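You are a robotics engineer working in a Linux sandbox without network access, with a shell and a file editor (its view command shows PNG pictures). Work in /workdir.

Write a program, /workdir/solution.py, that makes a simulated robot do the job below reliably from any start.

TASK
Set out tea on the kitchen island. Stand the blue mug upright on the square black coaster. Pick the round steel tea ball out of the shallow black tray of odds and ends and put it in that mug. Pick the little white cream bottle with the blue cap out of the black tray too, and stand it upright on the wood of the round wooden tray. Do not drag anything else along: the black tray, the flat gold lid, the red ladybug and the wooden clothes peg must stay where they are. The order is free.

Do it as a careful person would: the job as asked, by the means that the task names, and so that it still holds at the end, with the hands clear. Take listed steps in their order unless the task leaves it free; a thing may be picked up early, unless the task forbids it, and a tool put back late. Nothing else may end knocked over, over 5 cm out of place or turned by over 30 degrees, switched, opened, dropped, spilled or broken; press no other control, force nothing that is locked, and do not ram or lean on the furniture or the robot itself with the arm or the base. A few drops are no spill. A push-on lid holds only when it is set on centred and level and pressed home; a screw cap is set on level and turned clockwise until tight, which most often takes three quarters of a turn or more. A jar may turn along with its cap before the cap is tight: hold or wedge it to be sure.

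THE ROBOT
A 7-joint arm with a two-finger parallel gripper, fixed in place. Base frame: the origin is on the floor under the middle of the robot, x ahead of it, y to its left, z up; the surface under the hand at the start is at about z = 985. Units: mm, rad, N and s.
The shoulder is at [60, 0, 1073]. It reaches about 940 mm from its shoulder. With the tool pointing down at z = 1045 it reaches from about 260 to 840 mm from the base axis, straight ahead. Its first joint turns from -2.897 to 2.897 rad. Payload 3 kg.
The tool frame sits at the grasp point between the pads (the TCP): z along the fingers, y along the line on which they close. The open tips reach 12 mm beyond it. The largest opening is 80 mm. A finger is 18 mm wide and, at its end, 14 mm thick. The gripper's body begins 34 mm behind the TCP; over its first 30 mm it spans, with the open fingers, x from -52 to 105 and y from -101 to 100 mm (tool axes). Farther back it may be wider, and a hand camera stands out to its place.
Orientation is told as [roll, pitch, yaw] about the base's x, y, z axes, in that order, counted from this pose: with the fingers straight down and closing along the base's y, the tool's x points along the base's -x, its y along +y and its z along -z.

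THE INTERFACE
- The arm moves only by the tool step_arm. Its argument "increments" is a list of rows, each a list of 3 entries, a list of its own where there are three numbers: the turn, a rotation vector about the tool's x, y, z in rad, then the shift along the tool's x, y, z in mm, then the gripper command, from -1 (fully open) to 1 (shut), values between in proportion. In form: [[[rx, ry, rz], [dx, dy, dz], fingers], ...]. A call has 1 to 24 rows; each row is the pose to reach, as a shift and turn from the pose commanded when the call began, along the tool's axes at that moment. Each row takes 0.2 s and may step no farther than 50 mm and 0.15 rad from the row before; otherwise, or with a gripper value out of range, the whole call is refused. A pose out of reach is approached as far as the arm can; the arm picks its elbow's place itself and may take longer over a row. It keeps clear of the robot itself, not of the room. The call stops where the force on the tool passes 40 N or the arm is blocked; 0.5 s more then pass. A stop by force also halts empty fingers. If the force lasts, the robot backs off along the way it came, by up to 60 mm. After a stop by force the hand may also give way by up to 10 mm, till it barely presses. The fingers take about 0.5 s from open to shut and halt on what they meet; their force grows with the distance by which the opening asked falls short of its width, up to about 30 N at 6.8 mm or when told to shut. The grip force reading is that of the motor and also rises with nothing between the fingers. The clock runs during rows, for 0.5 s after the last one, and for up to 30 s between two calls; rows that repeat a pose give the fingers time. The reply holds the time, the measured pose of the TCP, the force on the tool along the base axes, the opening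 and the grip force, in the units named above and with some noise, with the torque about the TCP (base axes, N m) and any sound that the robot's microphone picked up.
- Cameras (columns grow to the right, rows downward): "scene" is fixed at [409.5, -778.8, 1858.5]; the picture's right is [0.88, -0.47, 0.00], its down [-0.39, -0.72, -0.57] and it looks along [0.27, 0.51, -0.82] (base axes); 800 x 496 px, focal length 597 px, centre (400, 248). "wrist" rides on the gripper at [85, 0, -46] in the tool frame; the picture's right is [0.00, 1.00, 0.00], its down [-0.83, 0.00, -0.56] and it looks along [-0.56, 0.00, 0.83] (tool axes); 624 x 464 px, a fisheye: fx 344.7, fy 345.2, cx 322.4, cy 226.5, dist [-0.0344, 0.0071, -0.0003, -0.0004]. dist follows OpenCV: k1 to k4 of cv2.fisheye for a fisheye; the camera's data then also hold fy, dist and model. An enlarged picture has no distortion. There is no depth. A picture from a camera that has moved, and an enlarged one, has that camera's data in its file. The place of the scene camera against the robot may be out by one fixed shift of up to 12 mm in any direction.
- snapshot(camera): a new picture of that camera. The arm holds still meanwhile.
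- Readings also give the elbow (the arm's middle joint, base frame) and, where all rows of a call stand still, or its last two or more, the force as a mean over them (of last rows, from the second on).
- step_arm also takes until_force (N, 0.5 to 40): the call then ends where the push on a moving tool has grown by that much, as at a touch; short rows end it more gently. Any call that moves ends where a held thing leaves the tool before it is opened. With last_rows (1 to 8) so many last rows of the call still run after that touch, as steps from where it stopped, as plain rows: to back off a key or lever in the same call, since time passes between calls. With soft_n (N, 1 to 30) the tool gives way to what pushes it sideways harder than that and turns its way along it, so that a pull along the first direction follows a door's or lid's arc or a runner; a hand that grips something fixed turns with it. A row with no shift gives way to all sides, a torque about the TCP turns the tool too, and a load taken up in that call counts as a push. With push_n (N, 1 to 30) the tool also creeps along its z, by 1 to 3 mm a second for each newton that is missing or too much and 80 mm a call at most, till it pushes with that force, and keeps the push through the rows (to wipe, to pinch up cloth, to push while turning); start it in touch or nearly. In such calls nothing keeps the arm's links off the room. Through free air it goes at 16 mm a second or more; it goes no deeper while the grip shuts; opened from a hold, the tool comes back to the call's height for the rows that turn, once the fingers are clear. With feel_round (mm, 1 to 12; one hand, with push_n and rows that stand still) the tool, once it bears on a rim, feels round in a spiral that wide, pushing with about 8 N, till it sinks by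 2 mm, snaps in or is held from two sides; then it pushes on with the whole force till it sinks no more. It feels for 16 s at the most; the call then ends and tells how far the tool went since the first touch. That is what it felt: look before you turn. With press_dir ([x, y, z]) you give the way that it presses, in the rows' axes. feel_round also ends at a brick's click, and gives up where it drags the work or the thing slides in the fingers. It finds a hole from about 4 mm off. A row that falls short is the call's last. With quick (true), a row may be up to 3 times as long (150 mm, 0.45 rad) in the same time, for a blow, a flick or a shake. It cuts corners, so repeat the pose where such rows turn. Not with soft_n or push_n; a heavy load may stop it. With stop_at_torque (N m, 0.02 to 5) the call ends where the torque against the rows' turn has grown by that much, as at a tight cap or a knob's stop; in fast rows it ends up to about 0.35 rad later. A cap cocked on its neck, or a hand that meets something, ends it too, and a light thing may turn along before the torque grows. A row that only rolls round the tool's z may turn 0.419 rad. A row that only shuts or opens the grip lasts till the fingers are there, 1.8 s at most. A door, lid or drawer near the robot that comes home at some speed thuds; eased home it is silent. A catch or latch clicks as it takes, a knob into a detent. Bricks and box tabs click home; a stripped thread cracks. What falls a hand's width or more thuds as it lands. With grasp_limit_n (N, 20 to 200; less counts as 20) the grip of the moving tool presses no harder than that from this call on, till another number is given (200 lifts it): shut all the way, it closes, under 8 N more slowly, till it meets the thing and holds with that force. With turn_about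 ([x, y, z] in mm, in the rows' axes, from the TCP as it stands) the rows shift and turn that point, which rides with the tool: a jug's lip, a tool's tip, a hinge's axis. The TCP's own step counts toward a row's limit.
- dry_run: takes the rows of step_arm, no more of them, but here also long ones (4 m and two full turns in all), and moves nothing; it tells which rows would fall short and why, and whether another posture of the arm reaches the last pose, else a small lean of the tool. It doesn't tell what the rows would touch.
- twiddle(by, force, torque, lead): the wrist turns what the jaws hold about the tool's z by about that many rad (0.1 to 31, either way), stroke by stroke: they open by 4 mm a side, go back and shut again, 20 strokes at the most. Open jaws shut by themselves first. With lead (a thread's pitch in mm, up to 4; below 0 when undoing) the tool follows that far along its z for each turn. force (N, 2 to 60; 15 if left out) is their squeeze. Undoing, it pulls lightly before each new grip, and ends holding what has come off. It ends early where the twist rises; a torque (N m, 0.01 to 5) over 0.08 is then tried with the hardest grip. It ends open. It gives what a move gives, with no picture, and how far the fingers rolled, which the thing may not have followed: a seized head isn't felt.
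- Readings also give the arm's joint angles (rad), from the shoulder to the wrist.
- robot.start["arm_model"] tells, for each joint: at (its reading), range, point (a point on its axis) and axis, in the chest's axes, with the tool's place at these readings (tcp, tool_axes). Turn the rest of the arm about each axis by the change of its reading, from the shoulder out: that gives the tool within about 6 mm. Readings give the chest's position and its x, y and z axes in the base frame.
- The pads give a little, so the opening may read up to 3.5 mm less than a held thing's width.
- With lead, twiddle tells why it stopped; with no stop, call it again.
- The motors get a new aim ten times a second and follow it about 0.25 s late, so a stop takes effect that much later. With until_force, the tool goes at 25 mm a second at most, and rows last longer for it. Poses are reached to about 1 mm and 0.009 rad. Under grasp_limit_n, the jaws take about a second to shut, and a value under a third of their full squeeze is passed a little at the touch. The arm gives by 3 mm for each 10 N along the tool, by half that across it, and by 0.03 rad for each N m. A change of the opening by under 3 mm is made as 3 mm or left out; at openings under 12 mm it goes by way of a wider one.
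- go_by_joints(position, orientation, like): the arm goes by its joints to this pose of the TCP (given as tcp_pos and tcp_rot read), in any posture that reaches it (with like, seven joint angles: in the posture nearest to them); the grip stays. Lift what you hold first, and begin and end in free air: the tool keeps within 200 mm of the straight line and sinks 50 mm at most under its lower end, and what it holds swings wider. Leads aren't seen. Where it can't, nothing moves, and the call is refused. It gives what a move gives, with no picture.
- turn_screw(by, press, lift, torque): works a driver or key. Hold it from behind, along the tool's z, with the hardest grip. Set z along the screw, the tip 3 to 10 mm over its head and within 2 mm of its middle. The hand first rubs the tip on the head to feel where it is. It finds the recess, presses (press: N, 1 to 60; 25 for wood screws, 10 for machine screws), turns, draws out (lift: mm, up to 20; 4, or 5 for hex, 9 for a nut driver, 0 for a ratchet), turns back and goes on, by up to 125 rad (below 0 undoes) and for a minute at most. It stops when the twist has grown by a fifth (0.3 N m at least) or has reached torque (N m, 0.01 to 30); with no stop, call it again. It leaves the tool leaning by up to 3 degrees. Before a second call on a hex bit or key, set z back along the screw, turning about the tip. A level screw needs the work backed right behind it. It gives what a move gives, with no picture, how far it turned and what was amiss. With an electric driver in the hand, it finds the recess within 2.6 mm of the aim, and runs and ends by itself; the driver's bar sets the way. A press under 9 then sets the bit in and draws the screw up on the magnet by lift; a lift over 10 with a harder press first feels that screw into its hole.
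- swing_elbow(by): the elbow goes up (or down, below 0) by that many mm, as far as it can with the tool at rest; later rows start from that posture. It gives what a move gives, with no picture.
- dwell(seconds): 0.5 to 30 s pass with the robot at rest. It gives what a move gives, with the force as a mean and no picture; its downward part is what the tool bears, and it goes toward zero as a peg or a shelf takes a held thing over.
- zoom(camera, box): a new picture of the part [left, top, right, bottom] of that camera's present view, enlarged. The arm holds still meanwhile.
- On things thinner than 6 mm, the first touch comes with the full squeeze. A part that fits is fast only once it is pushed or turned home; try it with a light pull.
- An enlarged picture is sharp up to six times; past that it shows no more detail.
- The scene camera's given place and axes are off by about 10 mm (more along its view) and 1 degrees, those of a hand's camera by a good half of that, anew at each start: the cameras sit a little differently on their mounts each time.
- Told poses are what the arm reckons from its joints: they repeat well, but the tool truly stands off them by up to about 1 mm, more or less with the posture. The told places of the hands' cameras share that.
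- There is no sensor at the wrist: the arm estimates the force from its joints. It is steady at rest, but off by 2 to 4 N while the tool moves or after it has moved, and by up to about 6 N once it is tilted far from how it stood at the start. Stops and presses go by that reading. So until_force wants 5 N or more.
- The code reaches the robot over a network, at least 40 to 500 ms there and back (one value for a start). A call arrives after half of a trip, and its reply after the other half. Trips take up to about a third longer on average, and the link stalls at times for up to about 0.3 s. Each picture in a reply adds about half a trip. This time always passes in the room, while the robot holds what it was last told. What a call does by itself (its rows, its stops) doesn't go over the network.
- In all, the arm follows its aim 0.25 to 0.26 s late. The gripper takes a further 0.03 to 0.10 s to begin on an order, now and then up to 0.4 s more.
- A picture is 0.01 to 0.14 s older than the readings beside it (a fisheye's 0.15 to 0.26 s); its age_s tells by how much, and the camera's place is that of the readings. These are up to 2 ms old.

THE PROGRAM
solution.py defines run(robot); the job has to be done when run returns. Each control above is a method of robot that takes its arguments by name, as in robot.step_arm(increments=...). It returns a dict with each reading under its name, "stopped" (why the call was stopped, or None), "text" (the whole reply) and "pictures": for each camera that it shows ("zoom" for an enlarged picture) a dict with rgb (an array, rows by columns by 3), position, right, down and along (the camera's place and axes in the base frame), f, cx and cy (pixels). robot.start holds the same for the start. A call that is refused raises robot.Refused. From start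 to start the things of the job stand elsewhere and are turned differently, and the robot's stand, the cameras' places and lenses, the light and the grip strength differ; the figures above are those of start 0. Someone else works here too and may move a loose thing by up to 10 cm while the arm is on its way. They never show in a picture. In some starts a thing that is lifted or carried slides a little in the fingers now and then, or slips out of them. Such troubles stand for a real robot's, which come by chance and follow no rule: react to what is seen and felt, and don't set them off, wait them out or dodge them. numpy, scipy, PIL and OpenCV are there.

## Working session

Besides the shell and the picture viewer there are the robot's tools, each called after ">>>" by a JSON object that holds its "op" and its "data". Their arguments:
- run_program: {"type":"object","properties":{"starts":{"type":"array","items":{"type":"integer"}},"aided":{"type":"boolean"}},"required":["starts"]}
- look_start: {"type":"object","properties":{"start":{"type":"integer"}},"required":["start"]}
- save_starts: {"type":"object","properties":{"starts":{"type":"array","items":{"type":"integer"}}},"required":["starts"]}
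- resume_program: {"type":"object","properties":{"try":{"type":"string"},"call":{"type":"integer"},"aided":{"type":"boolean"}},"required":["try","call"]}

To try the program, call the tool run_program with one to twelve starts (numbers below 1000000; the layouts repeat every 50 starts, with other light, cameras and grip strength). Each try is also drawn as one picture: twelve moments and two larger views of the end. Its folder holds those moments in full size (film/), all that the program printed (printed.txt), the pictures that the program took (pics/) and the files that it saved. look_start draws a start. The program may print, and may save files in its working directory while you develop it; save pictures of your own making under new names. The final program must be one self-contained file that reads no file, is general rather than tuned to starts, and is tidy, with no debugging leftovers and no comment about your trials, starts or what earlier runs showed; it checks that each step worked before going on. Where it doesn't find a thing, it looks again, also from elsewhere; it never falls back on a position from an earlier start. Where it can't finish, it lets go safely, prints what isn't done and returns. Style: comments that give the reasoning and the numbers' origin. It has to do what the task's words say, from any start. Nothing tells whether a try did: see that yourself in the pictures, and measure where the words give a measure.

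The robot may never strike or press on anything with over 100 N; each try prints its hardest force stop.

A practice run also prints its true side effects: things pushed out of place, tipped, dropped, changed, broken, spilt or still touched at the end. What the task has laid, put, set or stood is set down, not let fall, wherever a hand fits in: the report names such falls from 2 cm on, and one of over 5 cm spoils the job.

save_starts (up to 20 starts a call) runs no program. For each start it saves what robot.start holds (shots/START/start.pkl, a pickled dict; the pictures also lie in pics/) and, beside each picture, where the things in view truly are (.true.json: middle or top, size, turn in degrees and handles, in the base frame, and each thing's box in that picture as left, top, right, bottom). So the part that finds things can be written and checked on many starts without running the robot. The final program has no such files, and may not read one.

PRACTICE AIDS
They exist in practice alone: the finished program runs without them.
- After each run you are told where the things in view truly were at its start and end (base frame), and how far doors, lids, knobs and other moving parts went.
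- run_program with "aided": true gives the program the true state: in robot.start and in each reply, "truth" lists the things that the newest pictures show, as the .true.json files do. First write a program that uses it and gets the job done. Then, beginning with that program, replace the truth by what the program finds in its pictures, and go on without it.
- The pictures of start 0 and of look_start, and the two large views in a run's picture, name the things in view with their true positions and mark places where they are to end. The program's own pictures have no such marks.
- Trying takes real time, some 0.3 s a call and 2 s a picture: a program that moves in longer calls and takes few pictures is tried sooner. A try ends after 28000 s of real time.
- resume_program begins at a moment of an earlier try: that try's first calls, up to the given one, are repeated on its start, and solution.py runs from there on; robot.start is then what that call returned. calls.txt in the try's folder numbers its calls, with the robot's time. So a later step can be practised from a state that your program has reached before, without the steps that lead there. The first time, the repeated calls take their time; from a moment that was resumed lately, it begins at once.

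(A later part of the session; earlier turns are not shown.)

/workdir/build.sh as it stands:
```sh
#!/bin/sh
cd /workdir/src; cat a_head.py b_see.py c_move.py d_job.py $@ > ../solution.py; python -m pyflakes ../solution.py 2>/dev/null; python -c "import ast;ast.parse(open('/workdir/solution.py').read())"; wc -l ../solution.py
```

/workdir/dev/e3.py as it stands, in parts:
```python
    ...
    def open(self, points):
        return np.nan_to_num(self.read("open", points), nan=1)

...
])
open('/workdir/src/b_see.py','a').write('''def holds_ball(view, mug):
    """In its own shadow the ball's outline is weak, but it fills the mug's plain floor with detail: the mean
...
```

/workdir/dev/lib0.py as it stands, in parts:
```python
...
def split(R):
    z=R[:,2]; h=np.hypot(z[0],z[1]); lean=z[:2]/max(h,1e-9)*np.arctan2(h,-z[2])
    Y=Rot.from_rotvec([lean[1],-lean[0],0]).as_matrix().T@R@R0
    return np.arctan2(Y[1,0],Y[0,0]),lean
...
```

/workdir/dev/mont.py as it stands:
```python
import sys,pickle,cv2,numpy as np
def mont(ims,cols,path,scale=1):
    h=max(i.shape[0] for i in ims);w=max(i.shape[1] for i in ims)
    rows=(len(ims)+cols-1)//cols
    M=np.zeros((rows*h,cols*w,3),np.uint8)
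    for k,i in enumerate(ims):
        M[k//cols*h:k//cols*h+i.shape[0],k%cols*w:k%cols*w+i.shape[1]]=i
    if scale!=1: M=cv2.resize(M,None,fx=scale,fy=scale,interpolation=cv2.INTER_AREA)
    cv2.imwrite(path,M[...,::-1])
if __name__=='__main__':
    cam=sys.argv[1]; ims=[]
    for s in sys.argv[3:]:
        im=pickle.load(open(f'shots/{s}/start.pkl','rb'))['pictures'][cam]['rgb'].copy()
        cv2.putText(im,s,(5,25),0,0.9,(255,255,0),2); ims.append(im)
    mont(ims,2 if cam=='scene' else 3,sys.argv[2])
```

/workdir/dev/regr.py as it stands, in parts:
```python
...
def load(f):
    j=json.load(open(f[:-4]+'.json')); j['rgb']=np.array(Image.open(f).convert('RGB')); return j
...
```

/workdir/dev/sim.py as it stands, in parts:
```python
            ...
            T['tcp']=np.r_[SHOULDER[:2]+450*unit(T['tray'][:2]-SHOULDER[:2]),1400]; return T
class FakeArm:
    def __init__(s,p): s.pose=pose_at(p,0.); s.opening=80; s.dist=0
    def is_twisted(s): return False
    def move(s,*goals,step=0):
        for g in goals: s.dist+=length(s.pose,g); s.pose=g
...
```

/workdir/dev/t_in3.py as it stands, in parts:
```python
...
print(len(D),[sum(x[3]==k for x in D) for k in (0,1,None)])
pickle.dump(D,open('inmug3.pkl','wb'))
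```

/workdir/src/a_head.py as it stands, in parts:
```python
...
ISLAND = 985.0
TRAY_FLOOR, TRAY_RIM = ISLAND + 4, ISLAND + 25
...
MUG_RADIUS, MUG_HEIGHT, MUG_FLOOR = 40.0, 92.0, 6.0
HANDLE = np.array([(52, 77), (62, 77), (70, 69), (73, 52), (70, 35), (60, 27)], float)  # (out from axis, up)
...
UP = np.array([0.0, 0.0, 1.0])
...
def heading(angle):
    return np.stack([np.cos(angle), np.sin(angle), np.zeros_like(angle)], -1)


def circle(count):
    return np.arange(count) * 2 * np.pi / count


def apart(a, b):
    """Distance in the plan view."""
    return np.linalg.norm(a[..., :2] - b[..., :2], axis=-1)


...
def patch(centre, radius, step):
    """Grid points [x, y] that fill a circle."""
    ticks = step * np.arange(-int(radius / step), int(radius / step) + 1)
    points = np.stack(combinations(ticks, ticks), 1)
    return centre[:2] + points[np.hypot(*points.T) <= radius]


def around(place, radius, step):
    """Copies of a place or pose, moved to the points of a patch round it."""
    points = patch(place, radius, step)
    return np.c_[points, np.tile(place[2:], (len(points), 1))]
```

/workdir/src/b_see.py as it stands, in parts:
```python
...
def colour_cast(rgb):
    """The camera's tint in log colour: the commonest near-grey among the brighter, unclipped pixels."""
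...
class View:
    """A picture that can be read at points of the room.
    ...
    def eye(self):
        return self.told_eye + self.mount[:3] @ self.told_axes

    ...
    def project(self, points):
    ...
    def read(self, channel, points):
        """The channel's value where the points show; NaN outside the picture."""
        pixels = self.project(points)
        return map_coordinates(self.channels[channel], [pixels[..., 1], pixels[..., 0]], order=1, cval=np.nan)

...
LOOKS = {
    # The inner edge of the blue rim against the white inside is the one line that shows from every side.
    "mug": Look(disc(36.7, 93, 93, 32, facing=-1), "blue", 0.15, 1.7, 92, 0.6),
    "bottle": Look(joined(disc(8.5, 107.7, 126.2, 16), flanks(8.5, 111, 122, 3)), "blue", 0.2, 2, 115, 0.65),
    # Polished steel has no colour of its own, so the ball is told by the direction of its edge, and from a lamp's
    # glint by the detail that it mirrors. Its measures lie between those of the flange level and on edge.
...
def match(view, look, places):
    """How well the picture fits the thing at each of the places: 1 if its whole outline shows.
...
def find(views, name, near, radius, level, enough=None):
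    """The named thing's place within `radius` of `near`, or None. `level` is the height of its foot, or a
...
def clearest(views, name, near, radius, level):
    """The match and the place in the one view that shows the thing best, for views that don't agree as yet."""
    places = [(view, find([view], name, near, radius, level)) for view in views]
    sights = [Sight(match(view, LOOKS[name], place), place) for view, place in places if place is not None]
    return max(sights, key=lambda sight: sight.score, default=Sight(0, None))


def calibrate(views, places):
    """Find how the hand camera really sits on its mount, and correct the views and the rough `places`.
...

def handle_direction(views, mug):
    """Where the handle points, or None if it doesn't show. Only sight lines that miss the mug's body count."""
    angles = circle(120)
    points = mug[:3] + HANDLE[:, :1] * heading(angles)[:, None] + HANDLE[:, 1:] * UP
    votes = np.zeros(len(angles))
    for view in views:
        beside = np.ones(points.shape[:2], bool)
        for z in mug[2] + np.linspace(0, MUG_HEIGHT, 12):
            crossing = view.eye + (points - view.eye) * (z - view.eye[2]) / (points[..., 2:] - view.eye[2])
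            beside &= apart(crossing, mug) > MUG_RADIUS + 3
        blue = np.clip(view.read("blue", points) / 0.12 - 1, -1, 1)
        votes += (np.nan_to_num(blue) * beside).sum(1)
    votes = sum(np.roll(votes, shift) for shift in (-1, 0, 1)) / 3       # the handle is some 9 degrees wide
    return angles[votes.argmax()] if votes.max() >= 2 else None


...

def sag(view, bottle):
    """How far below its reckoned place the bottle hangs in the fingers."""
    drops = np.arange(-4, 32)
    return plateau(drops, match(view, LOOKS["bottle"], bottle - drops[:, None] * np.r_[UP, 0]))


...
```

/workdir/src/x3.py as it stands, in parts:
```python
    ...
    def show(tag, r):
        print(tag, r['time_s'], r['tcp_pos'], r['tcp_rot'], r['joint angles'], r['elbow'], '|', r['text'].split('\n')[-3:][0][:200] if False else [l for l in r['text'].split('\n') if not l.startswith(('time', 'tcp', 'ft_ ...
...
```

```bash
cd /workdir/dev; cat > t_in4.py <<'E'
import sys,glob,re,json; sys.argv=['x']
exec(open('sim.py').read().split("class FakeArm")[0])
from PIL import Image
from mont import mont
D=pickle.load(open('inmug3.pkl','rb'))
for n in ('055','079','095','097','102'):
    f=f'/workdir/runs/053_start865/pics/{n}_wrist'
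    p=json.load(open(f+'.json')); p['rgb']=np.array(Image.open(f+'.png').convert('RGB'))
    cast=colour_cast(p['rgb']); v=View(p,cast,np.zeros(6))
    m=find([v],'mug',v.eye,200,ISLAND)
    c=v.project(m[:3]+50*UP); x0,y0=int(c[0])-100,int(c[1])-100
    p['rgb']=p['rgb'][y0:y0+200,x0:x0+200].copy(); p['cx']-=x0; p['cy']-=y0
    D.append(('865',int(n),'',0,p,cast,np.zeros(6),m))
def one(x):
    n,i,tag,lab,pic,cast,mount,m=x; v=View(pic,cast,mount)
    Q=patch(m,24,1); Q=np.c_[Q,np.full(len(Q),m[2]+6)]
    g=v.read('slope',Q); l=v.read('light',Q)
    # is the floor point seen through the mouth?
    cr=v.eye+(Q-v.eye)*(m[2]+92-v.eye[2])/(Q[:,2:]-v.eye[2]); vis=apart(cr,m)<34
    P=patch(m,17,1.5); P=np.c_[P,np.full(len(P),m[2]+6),np.zeros(len(P))]
    # wall brightness
    W=m[:3]+33*heading(circle(24))+75*UP; wl=np.nanmedian(v.read('light',W))
    return [apart(v.eye,m),vis.mean(),np.nanmean(g),np.nanmean(g[vis]),np.nanmedian(g[vis]),match(v,LOOKS['ball'],P).max(),np.nanpercentile(l[vis],20)-wl]
from multiprocessing import Pool
with Pool(2) as p: S=np.array(p.map(one,D))
I=np.array([x[3] for x in D],bool)
np.set_printoptions(precision=3,suppress=True,linewidth=160)
print(S[-5:])
for c,nm in enumerate('off vis mean meanvis medvis ballfit dark'.split()):
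    print(nm,'empty',np.sort(S[~I,c])[:3],np.sort(S[~I,c])[-8:],'\n    ball',np.sort(S[I,c])[:8],np.sort(S[I,c])[-3:])
pickle.dump((D,S,I),open('inmug4.pkl','wb'))
ims=[]
for k in list(np.where(~I)[0][np.argsort(-S[~I,2])[:16]])+list(np.where(I)[0][np.argsort(S[I,2])[:16]]):
    im=D[k][4]['rgb'].copy(); cv2.putText(im,'%s #%d %d %.2f'%(D[k][0][-7:],D[k][1],I[k],S[k,2]),(2,12),0,.45,(255,255,0),1); ims.append(im)
mont(ims,8,'m1.png')
E
time python3 t_in4.py
```

```text
Traceback (most recent call last):
  File "/workdir/dev/t_in4.py", line 11, in <module>
    c=v.project(m[:3]+50*UP); x0,y0=int(c[0])-100,int(c[1])-100
                ~^^^^
TypeError: 'NoneType' object is not subscriptable

real	0m1.042s
user	0m1.024s
sys	0m0.167s
```

View /workdir/dev/m1.png

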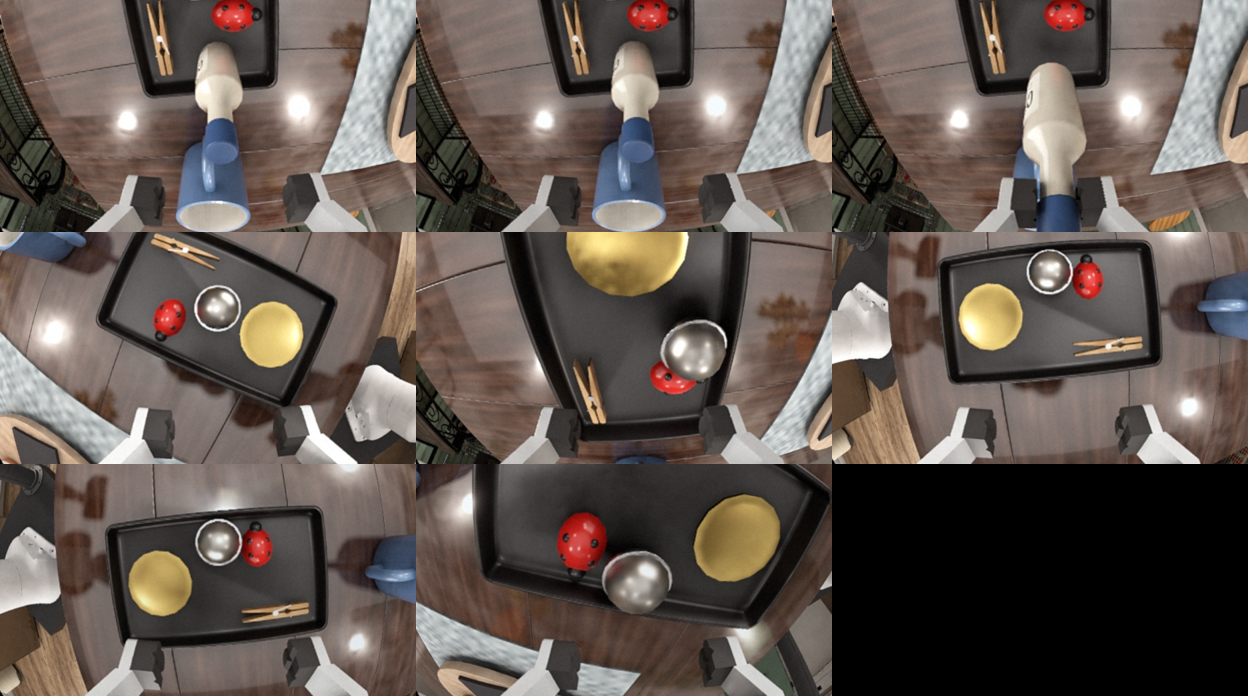

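```bash
cd /workdir/dev; python3 - <<'E'
s=open('t_in4.py').read()
s=s.replace("""for n in ('055','079','095','097','102'):
    f=f'/workdir/runs/053_start865/pics/{n}_wrist'
    p=json.load(open(f+'.json')); p['rgb']=np.array(Image.open(f+'.png').convert('RGB'))
    cast=colour_cast(p['rgb']); v=View(p,cast,np.zeros(6))
    m=find([v],'mug',v.eye,200,ISLAND)
""","""def load(n):
    f=f'/workdir/runs/053_start865/pics/{n}_wrist'
    p=json.load(open(f+'.json')); p['rgb']=np.array(Image.open(f+'.png').convert('RGB')); return p
cast=np.median([colour_cast(load(n)['rgb']) for n in '000 003 006 008 011 015 021'.split()],0); mount=np.zeros(6)
vs=[View(load(n),cast,mount) for n in '032 037 040 042'.split()]
lid=find(vs[:1],'lid',vs[0].eye,250,TRAY_FLOOR,.5)
marks={'lid':lid,'bottle':clearest(vs,'bottle',lid,250,TRAY_FLOOR).place,'flange':clearest(vs,'flange',lid,150,TRAY_FLOOR).place,'mug':clearest(vs,'mug',lid,400,ISLAND).place}
calibrate(vs,{k:v for k,v in marks.items() if v is not None}); print(mount,marks)
for n in ('055','079','095','097','102'):
    p=load(n); v=View(p,cast,mount)
    m=find([v],'mug',marks['mug'],40,ISLAND,.1); print(n,m,v.eye)
""").replace("0,p,cast,np.zeros(6),m","0,p,cast,mount,m")
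open('t_in4.py','w').write(s)
E
time python3 t_in4.py
```

```text
[ 1.20771331e+00 -1.61969444e+00 -1.82026893e+01 -7.51755734e-03
  5.18566082e-04 -6.47381530e-03] {'lid': array([270.56817778, 348.45338402, 989.        ,   0.        ]), 'bottle': array([366.65109315, 458.66807343, 989.        ,   0.        ]), 'flange': array([314.55805705, 392.48063358, 989.        ,   0.        ]), 'mug': None}Traceback (most recent call last):
  File "/workdir/dev/t_in4.py", line 16, in <module>
    m=find([v],'mug',marks['mug'],40,ISLAND,.1); print(n,m,v.eye)
  File "<string>", line 340, in find
  File "<string>", line 75, in patch
TypeError: 'NoneType' object is not subscriptable

real	0m6.694s
user	0m7.109s
sys	0m0.174s
```

```bash
cd /workdir/dev; sed -i "s/m=find(\[v\],'mug',marks\['mug'\],40,ISLAND,.1)/m=find([v],'mug',v.eye,200,ISLAND,.1)/" t_in4.py; time python3 t_in4.py
```

```text
[ 1.20771331e+00 -1.61969444e+00 -1.82026893e+01 -7.51755734e-03
  5.18566082e-04 -6.47381530e-03] {'lid': array([270.56817778, 348.45338402, 989.        ,   0.        ]), 'bottle': array([366.65109315, 458.66807343, 989.        ,   0.        ]), 'flange': array([314.55805705, 392.48063358, 989.        ,   0.        ]), 'mug': None}
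055 [430.00752697 573.1789309  985.           0.        ] [ 443.26542411  585.71240489 1303.02732899]
079 [430.20224341 573.4180232  985.           0.        ] [ 424.96253466  570.28970533 1303.62475442]
095 [431.00429418 573.6936542  985.           0.        ] [ 433.50791004  572.7114923  1304.92136153]
097 [431.06707545 574.08217161 985.           0.        ] [ 392.46541722  471.5763603  1277.39156279]
102 [430.96113693 573.9712327  985.           0.        ] [ 435.81870818  571.88216516 1305.04883676]
[[ 18.244   1.      0.157   0.157   0.099   0.205   0.027]
 [  6.103   1.      0.09    0.09    0.063   0.191  -0.007]
 [  2.689   1.      0.074   0.074   0.067   0.099   0.012]
 [109.533   0.49    0.189   0.123   0.111   0.159  -0.423]
 [  5.288   1.      0.077   0.077   0.069   0.121   0.018]]
off empty [1.538 1.613 1.647] [ 49.611  49.7    50.671  80.824  81.563 104.418 109.533 111.8  ] 
    ball [1.515 1.556 1.645 1.713 1.822 1.993 2.099 2.477] [396.022 396.086 411.869]
vis empty [0.49  0.718 0.831] [1. 1. 1. 1. 1. 1. 1. 1.] 
    ball [0. 0. 0. 0. 0. 0. 0. 0.] [1. 1. 1.]
mean empty [0.054 0.058 0.059] [0.411 0.412 0.412 0.413 0.413 0.439 0.445 0.462] 
    ball [0.034 0.036 0.04  0.072 0.073 0.08  0.089 0.103] [0.583 0.585 0.595]
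meanvis empty [0.054 0.058 0.059] [0.411 0.412 0.412 0.413 0.413 0.439 0.445 0.462] 
    ball [0.173 0.174 0.177 0.178 0.179 0.185 0.186 0.186] [nan nan nan]
medvis empty [0.036 0.037 0.037] [0.305 0.305 0.307 0.311 0.314 0.352 0.359 0.38 ] 
    ball [0.132 0.135 0.137 0.138 0.14  0.142 0.142 0.142] [nan nan nan]
ballfit empty [0.063 0.077 0.078] [0.652 0.655 0.656 0.661 0.666 0.675 0.683 0.72 ] 
    ball [0.007 0.008 0.008 0.01  0.016 0.018 0.018 0.023] [0.885 0.893 0.9  ]
dark empty [-0.8   -0.733 -0.703] [0.007 0.008 0.011 0.012 0.018 0.023 0.027 0.042] 
    ball [-0.676 -0.673 -0.667 -0.658 -0.648 -0.642 -0.638 -0.633] [nan nan nan]/workdir/dev/t_in4.py:29: RuntimeWarning: Mean of empty slice
  return [apart(v.eye,m),vis.mean(),np.nanmean(g),np.nanmean(g[vis]),np.nanmedian(g[vis]),match(v,LOOKS['ball'],P).max(),np.nanpercentile(l[vis],20)-wl]
numpy/lib/_nanfunctions_impl.py:1214: RuntimeWarning: Mean of empty slice
  return np.nanmean(a, axis, out=out, keepdims=keepdims)
numpy/lib/_nanfunctions_impl.py:1616: RuntimeWarning: Mean of empty slice
  return np.nanmean(a, axis, out=out, keepdims=keepdims)
/workdir/dev/t_in4.py:29: RuntimeWarning: Mean of empty slice
  return [apart(v.eye,m),vis.mean(),np.nanmean(g),np.nanmean(g[vis]),np.nanmedian(g[vis]),match(v,LOOKS['ball'],P).max(),np.nanpercentile(l[vis],20)-wl]
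numpy/lib/_nanfunctions_impl.py:1214: RuntimeWarning: Mean of empty slice
  return np.nanmean(a, axis, out=out, keepdims=keepdims)
numpy/lib/_nanfunctions_impl.py:1616: RuntimeWarning: Mean of empty slice
  return np.nanmean(a, axis, out=out, keepdims=keepdims)

real	0m18.114s
user	0m26.873s
sys	0m0.629s
```

View /workdir/dev/m1.png

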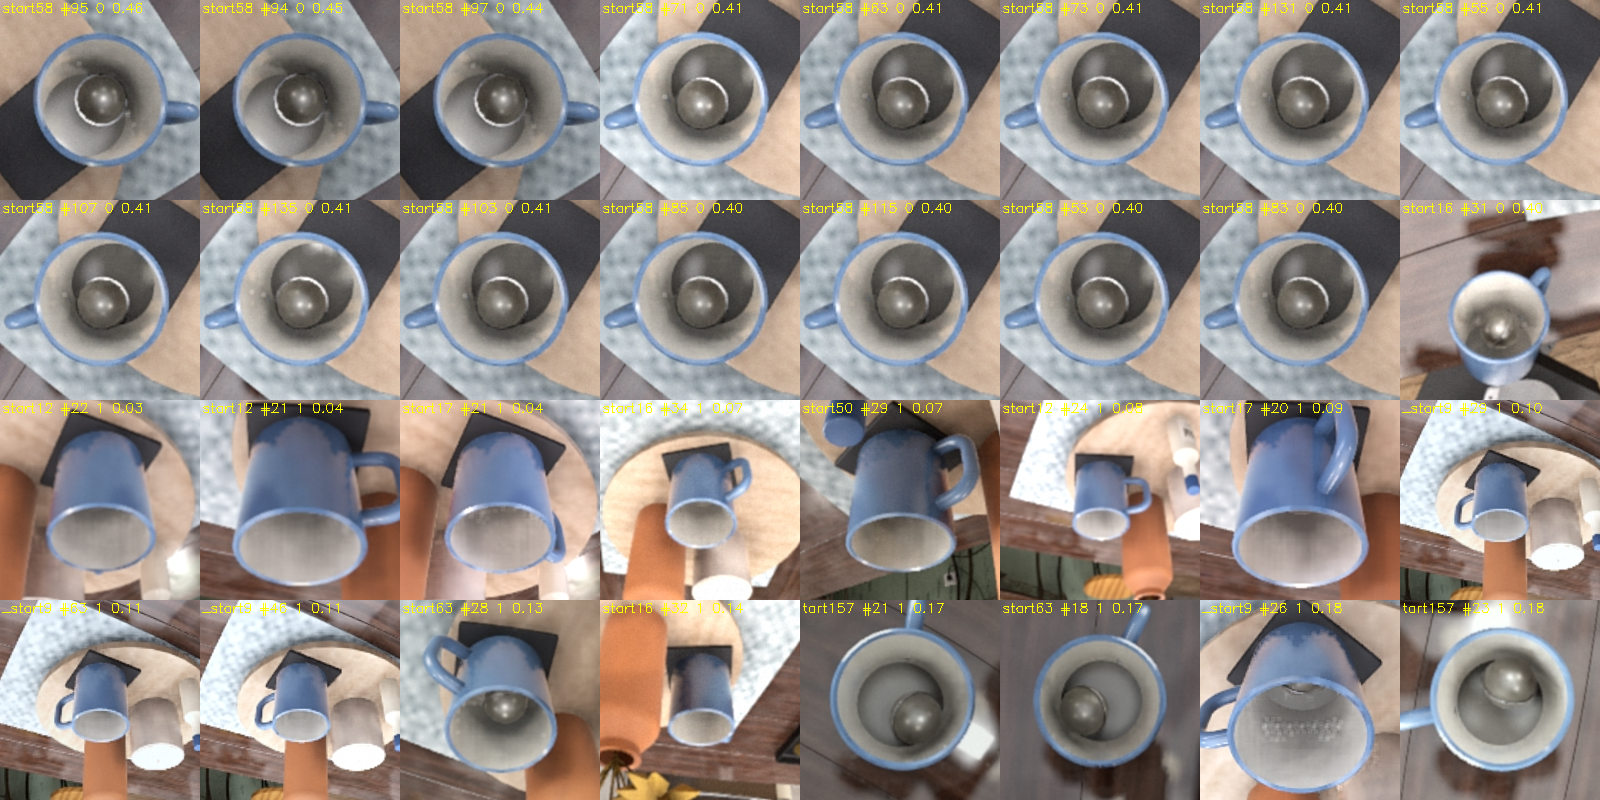

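```bash
cd /workdir/dev; cat > t_in5.py <<'E'
import sys,glob,re,json,warnings; sys.argv=['x']; warnings.simplefilter('ignore')
exec(open('sim.py').read().split("class FakeArm")[0])
from mont import mont
D,S,I=pickle.load(open('inmug4.pkl','rb'))
np.set_printoptions(precision=3,suppress=True,linewidth=160)
from collections import Counter
print(Counter(D[k][0] for k in np.where(~I&(S[:,2]>.15))[0]))
bad={D[k][0] for k in np.where(~I&(S[:,2]>.25))[0]}
ok=np.array([x[0] not in bad for x in D])
print('vis hist',np.histogram(S[ok,1],[0,.01,.3,.6,.8,.9,.99,1.01])[0])
rec=np.array([x[0][:3].isdigit() and int(x[0][:3])>=30 and x[0]!='865' for x in D])
print('recent',rec.sum(),np.histogram(S[ok&rec,1],[0,.01,.3,.6,.8,.9,.99,1.01])[0])
for t in set(x[2] for x in D):
    k=np.array([x[2]==t for x in D])&rec&ok
    if k.any(): print(t,k.sum(),np.histogram(S[k,1],[0,.01,.3,.6,.8,.9,.99,1.01])[0])
g=ok&(S[:,1]>.4)
for c,nm in enumerate('off vis mean meanvis medvis ballfit dark'.split()):
    print(nm,'empty',np.sort(S[~I&g,c])[:5],np.sort(S[~I&g,c])[-8:],'\n    ball',np.sort(S[I&g,c])[:8],np.sort(S[I&g,c])[-5:])
ims=[]
for k in list(np.where(~I&g)[0][np.argsort(-S[~I&g,4])[:16]])+list(np.where(I&g)[0][np.argsort(S[I&g,4])[:16]]):
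    im=D[k][4]['rgb'].copy(); cv2.putText(im,'%s #%d %d'%(D[k][0][:3]+D[k][0][9:],D[k][1],I[k]),(2,12),0,.45,(255,255,0),1);cv2.putText(im,'%.2f %.2f %.2f %.2f %.2f'%tuple(S[k,[1,3,4,5,6]]),(2,195),0,.45,(255,255,0),1); ims.append(im)
mont(ims,8,'m1.png')
E
python3 t_in5.py
```

```text
Counter({'019_start58': 47, '015_start16': 4, '865': 2, '029_start215': 1})
vis hist [  13    8    1    1    3   14 1019]
recent 499 [  1   0   0   0   0   1 497]
look_at<locate<mug_is_set 118 [  1   0   0   0   0   1 116]
look_at<locate<locate_mug 381 [  0   0   0   0   0   0 381]
off empty [1.538 1.613 1.647 1.832 2.325] [ 49.238  49.346  49.429  49.584  49.611  49.7    50.671 109.533] 
    ball [1.515 1.556 1.645 1.713 1.822 1.993 2.099 2.477] [105.495 115.051 121.075 121.715 128.66 ]
vis empty [0.49 1.   1.   1.   1.  ] [1. 1. 1. 1. 1. 1. 1. 1.] 
    ball [0.693 0.889 0.892 0.892 0.902 0.902 0.906 0.909] [1. 1. 1. 1. 1.]
mean empty [0.054 0.058 0.059 0.059 0.059] [0.094 0.096 0.097 0.104 0.133 0.157 0.163 0.189] 
    ball [0.173 0.174 0.177 0.178 0.179 0.185 0.186 0.186] [0.537 0.558 0.583 0.585 0.595]
meanvis empty [0.054 0.058 0.059 0.059 0.059] [0.094 0.096 0.097 0.104 0.123 0.133 0.157 0.163] 
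    ball [0.173 0.174 0.177 0.178 0.179 0.185 0.186 0.186] [0.545 0.545 0.586 0.589 0.602]
medvis empty [0.036 0.037 0.037 0.038 0.039] [0.081 0.084 0.09  0.095 0.099 0.099 0.111 0.118] 
    ball [0.132 0.135 0.137 0.138 0.14  0.142 0.142 0.142] [0.489 0.498 0.525 0.564 0.583]
ballfit empty [0.079 0.08  0.08  0.081 0.082] [0.161 0.17  0.175 0.188 0.191 0.205 0.212 0.283] 
    ball [0.281 0.302 0.309 0.312 0.317 0.318 0.322 0.323] [0.872 0.88  0.885 0.893 0.9  ]
dark empty [-0.423 -0.323 -0.3   -0.275 -0.259] [0.007 0.008 0.011 0.012 0.018 0.023 0.027 0.042] 
    ball [-0.676 -0.673 -0.667 -0.658 -0.648 -0.642 -0.638 -0.633] [-0.246 -0.246 -0.245 -0.24  -0.24 ]
```

View /workdir/dev/m1.png

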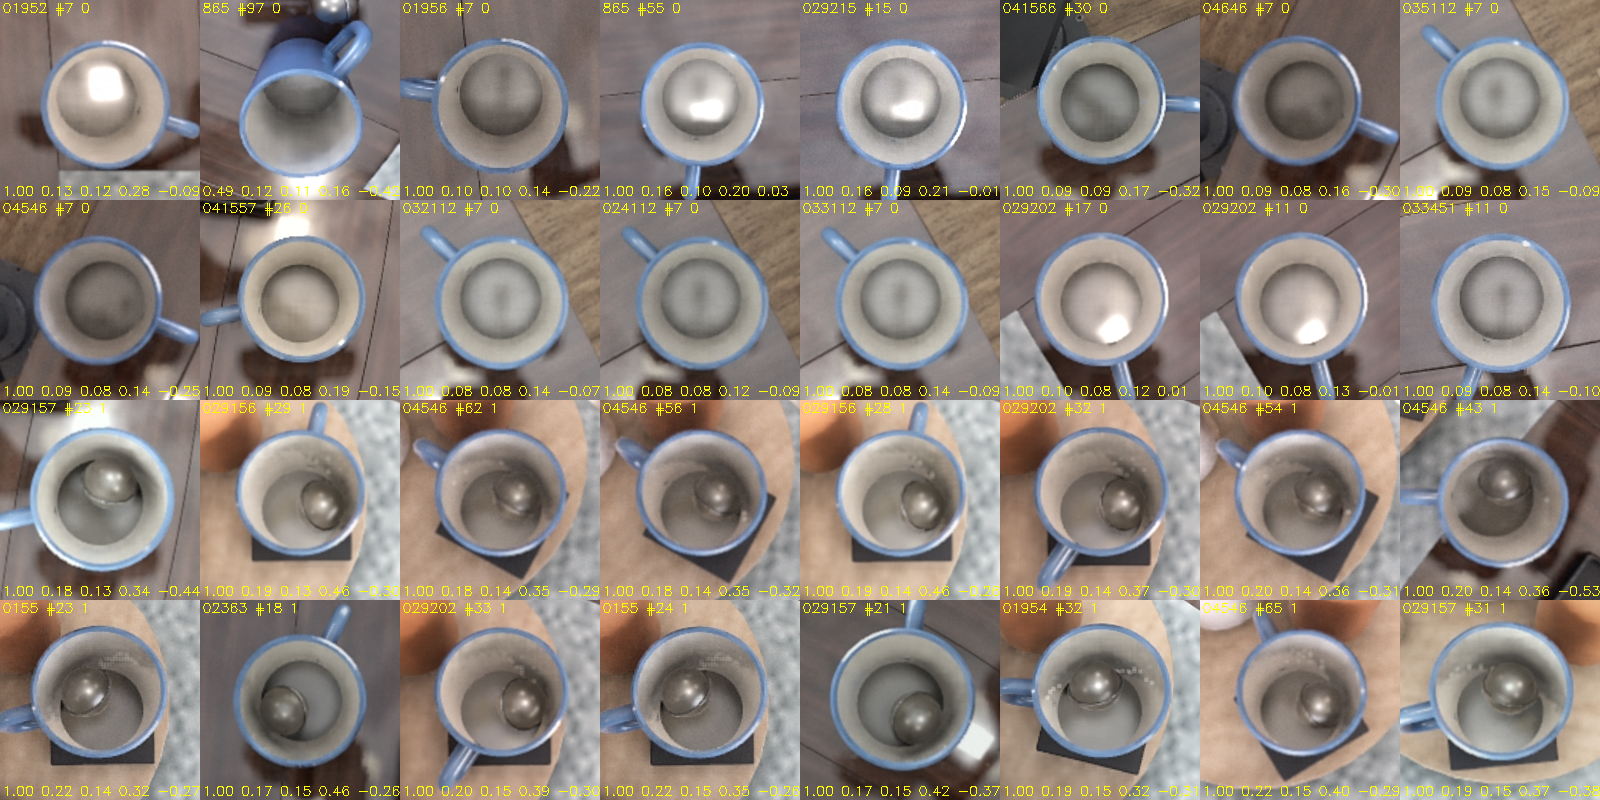

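```bash
cd /workdir; python3 - <<'E'
p='src/b_see.py'; s=open(p).read()
a=s.index('def handle_direction'); b=s.index('def sag(')
new='''def off_axis(view, points, mug, height):
    """How far from the mug's axis the lines of sight to the points pass, at that height over its foot."""
    return apart(view.eye + (points - view.eye) * (mug[2] + height - view.eye[2]) / (points[..., 2:] - view.eye[2]), mug)


def handle_direction(views, mug):
    """Where the handle points, or None if it doesn't show. Only sight lines that miss the mug's body count."""
    angles = circle(120)
    points = mug[:3] + HANDLE[:, :1] * heading(angles)[:, None] + HANDLE[:, 1:] * UP
    votes = np.zeros(len(angles))
    for view in views:
        beside = np.min([off_axis(view, points, mug, z) for z in np.linspace(0, MUG_HEIGHT, 12)], 0) > MUG_RADIUS + 3
        blue = np.clip(view.read("blue", points) / 0.12 - 1, -1, 1)
        votes += (np.nan_to_num(blue) * beside).sum(1)
    votes = sum(np.roll(votes, shift) for shift in (-1, 0, 1)) / 3       # the handle is some 9 degrees wide
    return angles[votes.argmax()] if votes.max() >= 2 else None


def holds_ball(view, mug):
    """In its own shadow the ball's outline is weak, but it fills the mug's plain floor with detail and shade.

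    With the ball, the floor's mean slope is 0.17 or more, and its darkest fifth lies 0.24 or more under the
    wall's light. An empty floor has a slope of 0.12 at the most, unless a lamp glares on it, and then it has
    a shade of 0.1 at the most. Only what shows through the mouth counts, as the rim's edge is detail too.
    """
    parts = around(mug[:3] + MUG_FLOOR * UP, 24, 1), mug[:3] + 33 * heading(circle(24)) + 75 * UP
    floor, wall = [points[off_axis(view, points, mug, MUG_HEIGHT) < MUG_RADIUS - 6] for points in parts]
    if len(floor) < len(parts[0]) / 2:
        return False
    shade = np.median(view.read("light", wall)) - np.percentile(view.read("light", floor), 20)
    return view.read("slope", floor).mean() > 0.145 and shade > 0.16


'''
s=s[:a]+new+s[b:]
open(p,'w').write(s)
E
sed -n 78,90p src/a_head.py; grep -n "off_axis" src/*.py; awk 'length>120' src/*.py | grep -v z_dev | head -3
```

```text
def around(place, radius, step):
    """Copies of a place or pose, moved to the points of a patch round it."""
    points = patch(place, radius, step)
    return np.c_[points, np.tile(place[2:], (len(points), 1))]


src/b_see.py:72:            off_axis = np.hypot(seen[..., 0], seen[..., 1]) + 1e-9
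src/b_see.py:73:            angle = np.minimum(np.arctan2(off_axis, seen[..., 2]), 1.5)
src/b_see.py:74:            scale = angle * np.polyval([*self.fisheye[::-1], 1], angle * angle) / off_axis
src/b_see.py:306:def off_axis(view, points, mug, height):
src/b_see.py:317:        beside = np.min([off_axis(view, points, mug, z) for z in np.linspace(0, MUG_HEIGHT, 12)], 0) > MUG_RADIUS + 3
src/b_see.py:332:    floor, wall = [points[off_axis(view, points, mug, MUG_HEIGHT) < MUG_RADIUS - 6] for points in parts]
    return apart(view.eye + (points - view.eye) * (mug[2] + height - view.eye[2]) / (points[..., 2:] - view.eye[2]), mug)
    job.at = dict(mug=home.copy(), wood=np.r_[w["centre"][:2], ISLAND, 0], vase=np.r_[np.array(w["centre"][:2]) + 70 * heading(a)[:2], WOOD, 0],
            m = np.minimum(np.minimum(room_to_grip(picks, 60, job.obstacles("mug"), 26), 30), 100 * (np.abs(wrap(YAWS + side * np.pi / 2 - mug[3])) - 1.2)) - job.turning(picks)
```

```bash
cd /workdir; python3 - <<'E'
p='src/b_see.py'; s=open(p).read()
s=s.replace('''def off_axis(view, points, mug, height):
    """How far from the mug's axis the lines of sight to the points pass, at that height over its foot."""
    return apart(view.eye + (points - view.eye) * (mug[2] + height - view.eye[2]) / (points[..., 2:] - view.eye[2]), mug)
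''','''def passing(view, points, mug, height):
    """How far from the mug's axis the lines of sight to the points pass, at that height over its foot."""
    lines = points - view.eye
    return apart(view.eye + lines * (mug[2] + height - view.eye[2]) / lines[..., 2:], mug)
''').replace("off_axis(view, points","passing(view, points")
open(p,'w').write(s)
E
./build.sh; awk 'length>120' solution.py | wc -l
cd dev; cat > t_in6.py <<'E'
import sys,warnings; sys.argv=['x']
exec(open('sim.py').read().split("class FakeArm")[0])
old={}; exec(open('solution_v11.py').read(),old)
D,S,I=pickle.load(open('inmug4.pkl','rb'))
bad={'019_start58','015_start16'}
def one(x):
    n,i,tag,lab,pic,cast,mount,m=x; v=View(pic,cast,mount)
    parts = around(m[:3] + MUG_FLOOR * UP, 24, 1), m[:3] + 33 * heading(circle(24)) + 75 * UP
    floor, wall = [p[passing(v, p, m, MUG_HEIGHT) < MUG_RADIUS - 6] for p in parts]
    a=b=np.nan
    if len(floor)>=len(parts[0])/2: a=v.read('slope',floor).mean(); b=np.median(v.read("light", wall)) - np.percentile(v.read("light", floor), 20)
    return [holds_ball(v,m),old['holds_ball'](v,m),a,b,handle_direction([v],m)==old['handle_direction']([v],m)]
from multiprocessing import Pool
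with Pool(2) as p: R=np.array(p.map(one,D),float)
ok=np.array([x[0] not in bad for x in D]); see=np.isfinite(R[:,2])
print('same handle',R[:,4].mean())
for nm,c in(('new',0),('old',1)): print(nm,'false yes',int(R[ok&~I,c].sum()),'of',(ok&~I).sum(),' false no (floor in view)',int((1-R[ok&I&see,c]).sum()),'of',(ok&I&see).sum())
np.set_printoptions(precision=3,suppress=True,linewidth=160)
print('ball min slope, shade',R[ok&I&see,2].min(),R[ok&I&see,3].min())
e=R[ok&~I&see]; print('empty: shade>0.1 max slope',e[e[:,3]>.1,2].max(),' slope>0.11 shade',e[e[:,2]>.11,2:4])
E
python3 t_in6.py
```

```text
1393 ../solution.py
0
same handle 1.0
new false yes 0 of 341  false no (floor in view) 0 of 697
old false yes 2 of 341  false no (floor in view) 0 of 697
ball min slope, shade 0.1727561503648758 0.21292781829833984
empty: shade>0.1 max slope 0.1035265326499939  slope>0.11 shade [[ 0.133  0.089]
 [ 0.163  0.007]
 [ 0.157 -0.027]]
```

```bash
cd /workdir; python3 - <<'E'
p='src/b_see.py'; s=open(p).read()
s=s.replace("""its darkest fifth lies 0.24 or more under the
    wall's light. An empty floor has a slope of 0.12 at the most, unless a lamp glares on it, and then it has
    a shade of 0.1 at the most. Only""","""its darkest fifth lies 0.21 or more under the
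    wall's light. An empty floor has a slope of 0.11 at the most, unless a lamp glares on it, and then it has
    a shade of 0.09 at the most. Only""").replace("> 0.145 and shade > 0.16","> 0.14 and shade > 0.15")
open(p,'w').write(s)
E
./build.sh; awk 'length>120' solution.py | wc -l; diff dev/solution_v11.py solution.py; cd dev; python3 t_in6.py; cp ../solution.py solution_v12.py; ls ../runs | sed 's/.*start//' | sort -n | uniq | awk '$1>=900' | tr '\n' ' '
```

```text
1393 ../solution.py
0
388a389,394
> def passing(view, points, mug, height):
>     """How far from the mug's axis the lines of sight to the points pass, at that height over its foot."""
>     lines = points - view.eye
>     return apart(view.eye + lines * (mug[2] + height - view.eye[2]) / lines[..., 2:], mug)
> 
> 
395,398c401
<         beside = np.ones(points.shape[:2], bool)
<         for z in mug[2] + np.linspace(0, MUG_HEIGHT, 12):
<             crossing = view.eye + (points - view.eye) * (z - view.eye[2]) / (points[..., 2:] - view.eye[2])
<             beside &= apart(crossing, mug) > MUG_RADIUS + 3
---
>         beside = np.min([passing(view, points, mug, z) for z in np.linspace(0, MUG_HEIGHT, 12)], 0) > MUG_RADIUS + 3
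406,409c409,420
<     """In its own shadow the ball's outline is weak, but it fills the mug's plain floor with detail: the mean
<     slope there is 0.19 or more with it, and 0.13 at the most, from glare, without it."""
<     floor = patch(mug, 24, 1)
<     return view.read("slope", np.c_[floor, np.full(len(floor), mug[2] + MUG_FLOOR)]).mean() > 0.16
---
>     """In its own shadow the ball's outline is weak, but it fills the mug's plain floor with detail and shade.
> 
>     With the ball, the floor's mean slope is 0.17 or more, and its darkest fifth lies 0.21 or more under the
>     wall's light. An empty floor has a slope of 0.11 at the most, unless a lamp glares on it, and then it has
>     a shade of 0.09 at the most. Only what shows through the mouth counts, as the rim's edge is detail too.
>     """
>     parts = around(mug[:3] + MUG_FLOOR * UP, 24, 1), mug[:3] + 33 * heading(circle(24)) + 75 * UP
>     floor, wall = [points[passing(view, points, mug, MUG_HEIGHT) < MUG_RADIUS - 6] for points in parts]
>     if len(floor) < len(parts[0]) / 2:
>         return False
>     shade = np.median(view.read("light", wall)) - np.percentile(view.read("light", floor), 20)
>     return view.read("slope", floor).mean() > 0.14 and shade > 0.15
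same handle 1.0
new false yes 0 of 341  false no (floor in view) 0 of 697
old false yes 2 of 341  false no (floor in view) 0 of 697
ball min slope, shade 0.1727561503648758 0.21292781829833984
empty: shade>0.1 max slope 0.1035265326499939  slope>0.11 shade [[ 0.133  0.089]
 [ 0.163  0.007]
 [ 0.157 -0.027]]
```

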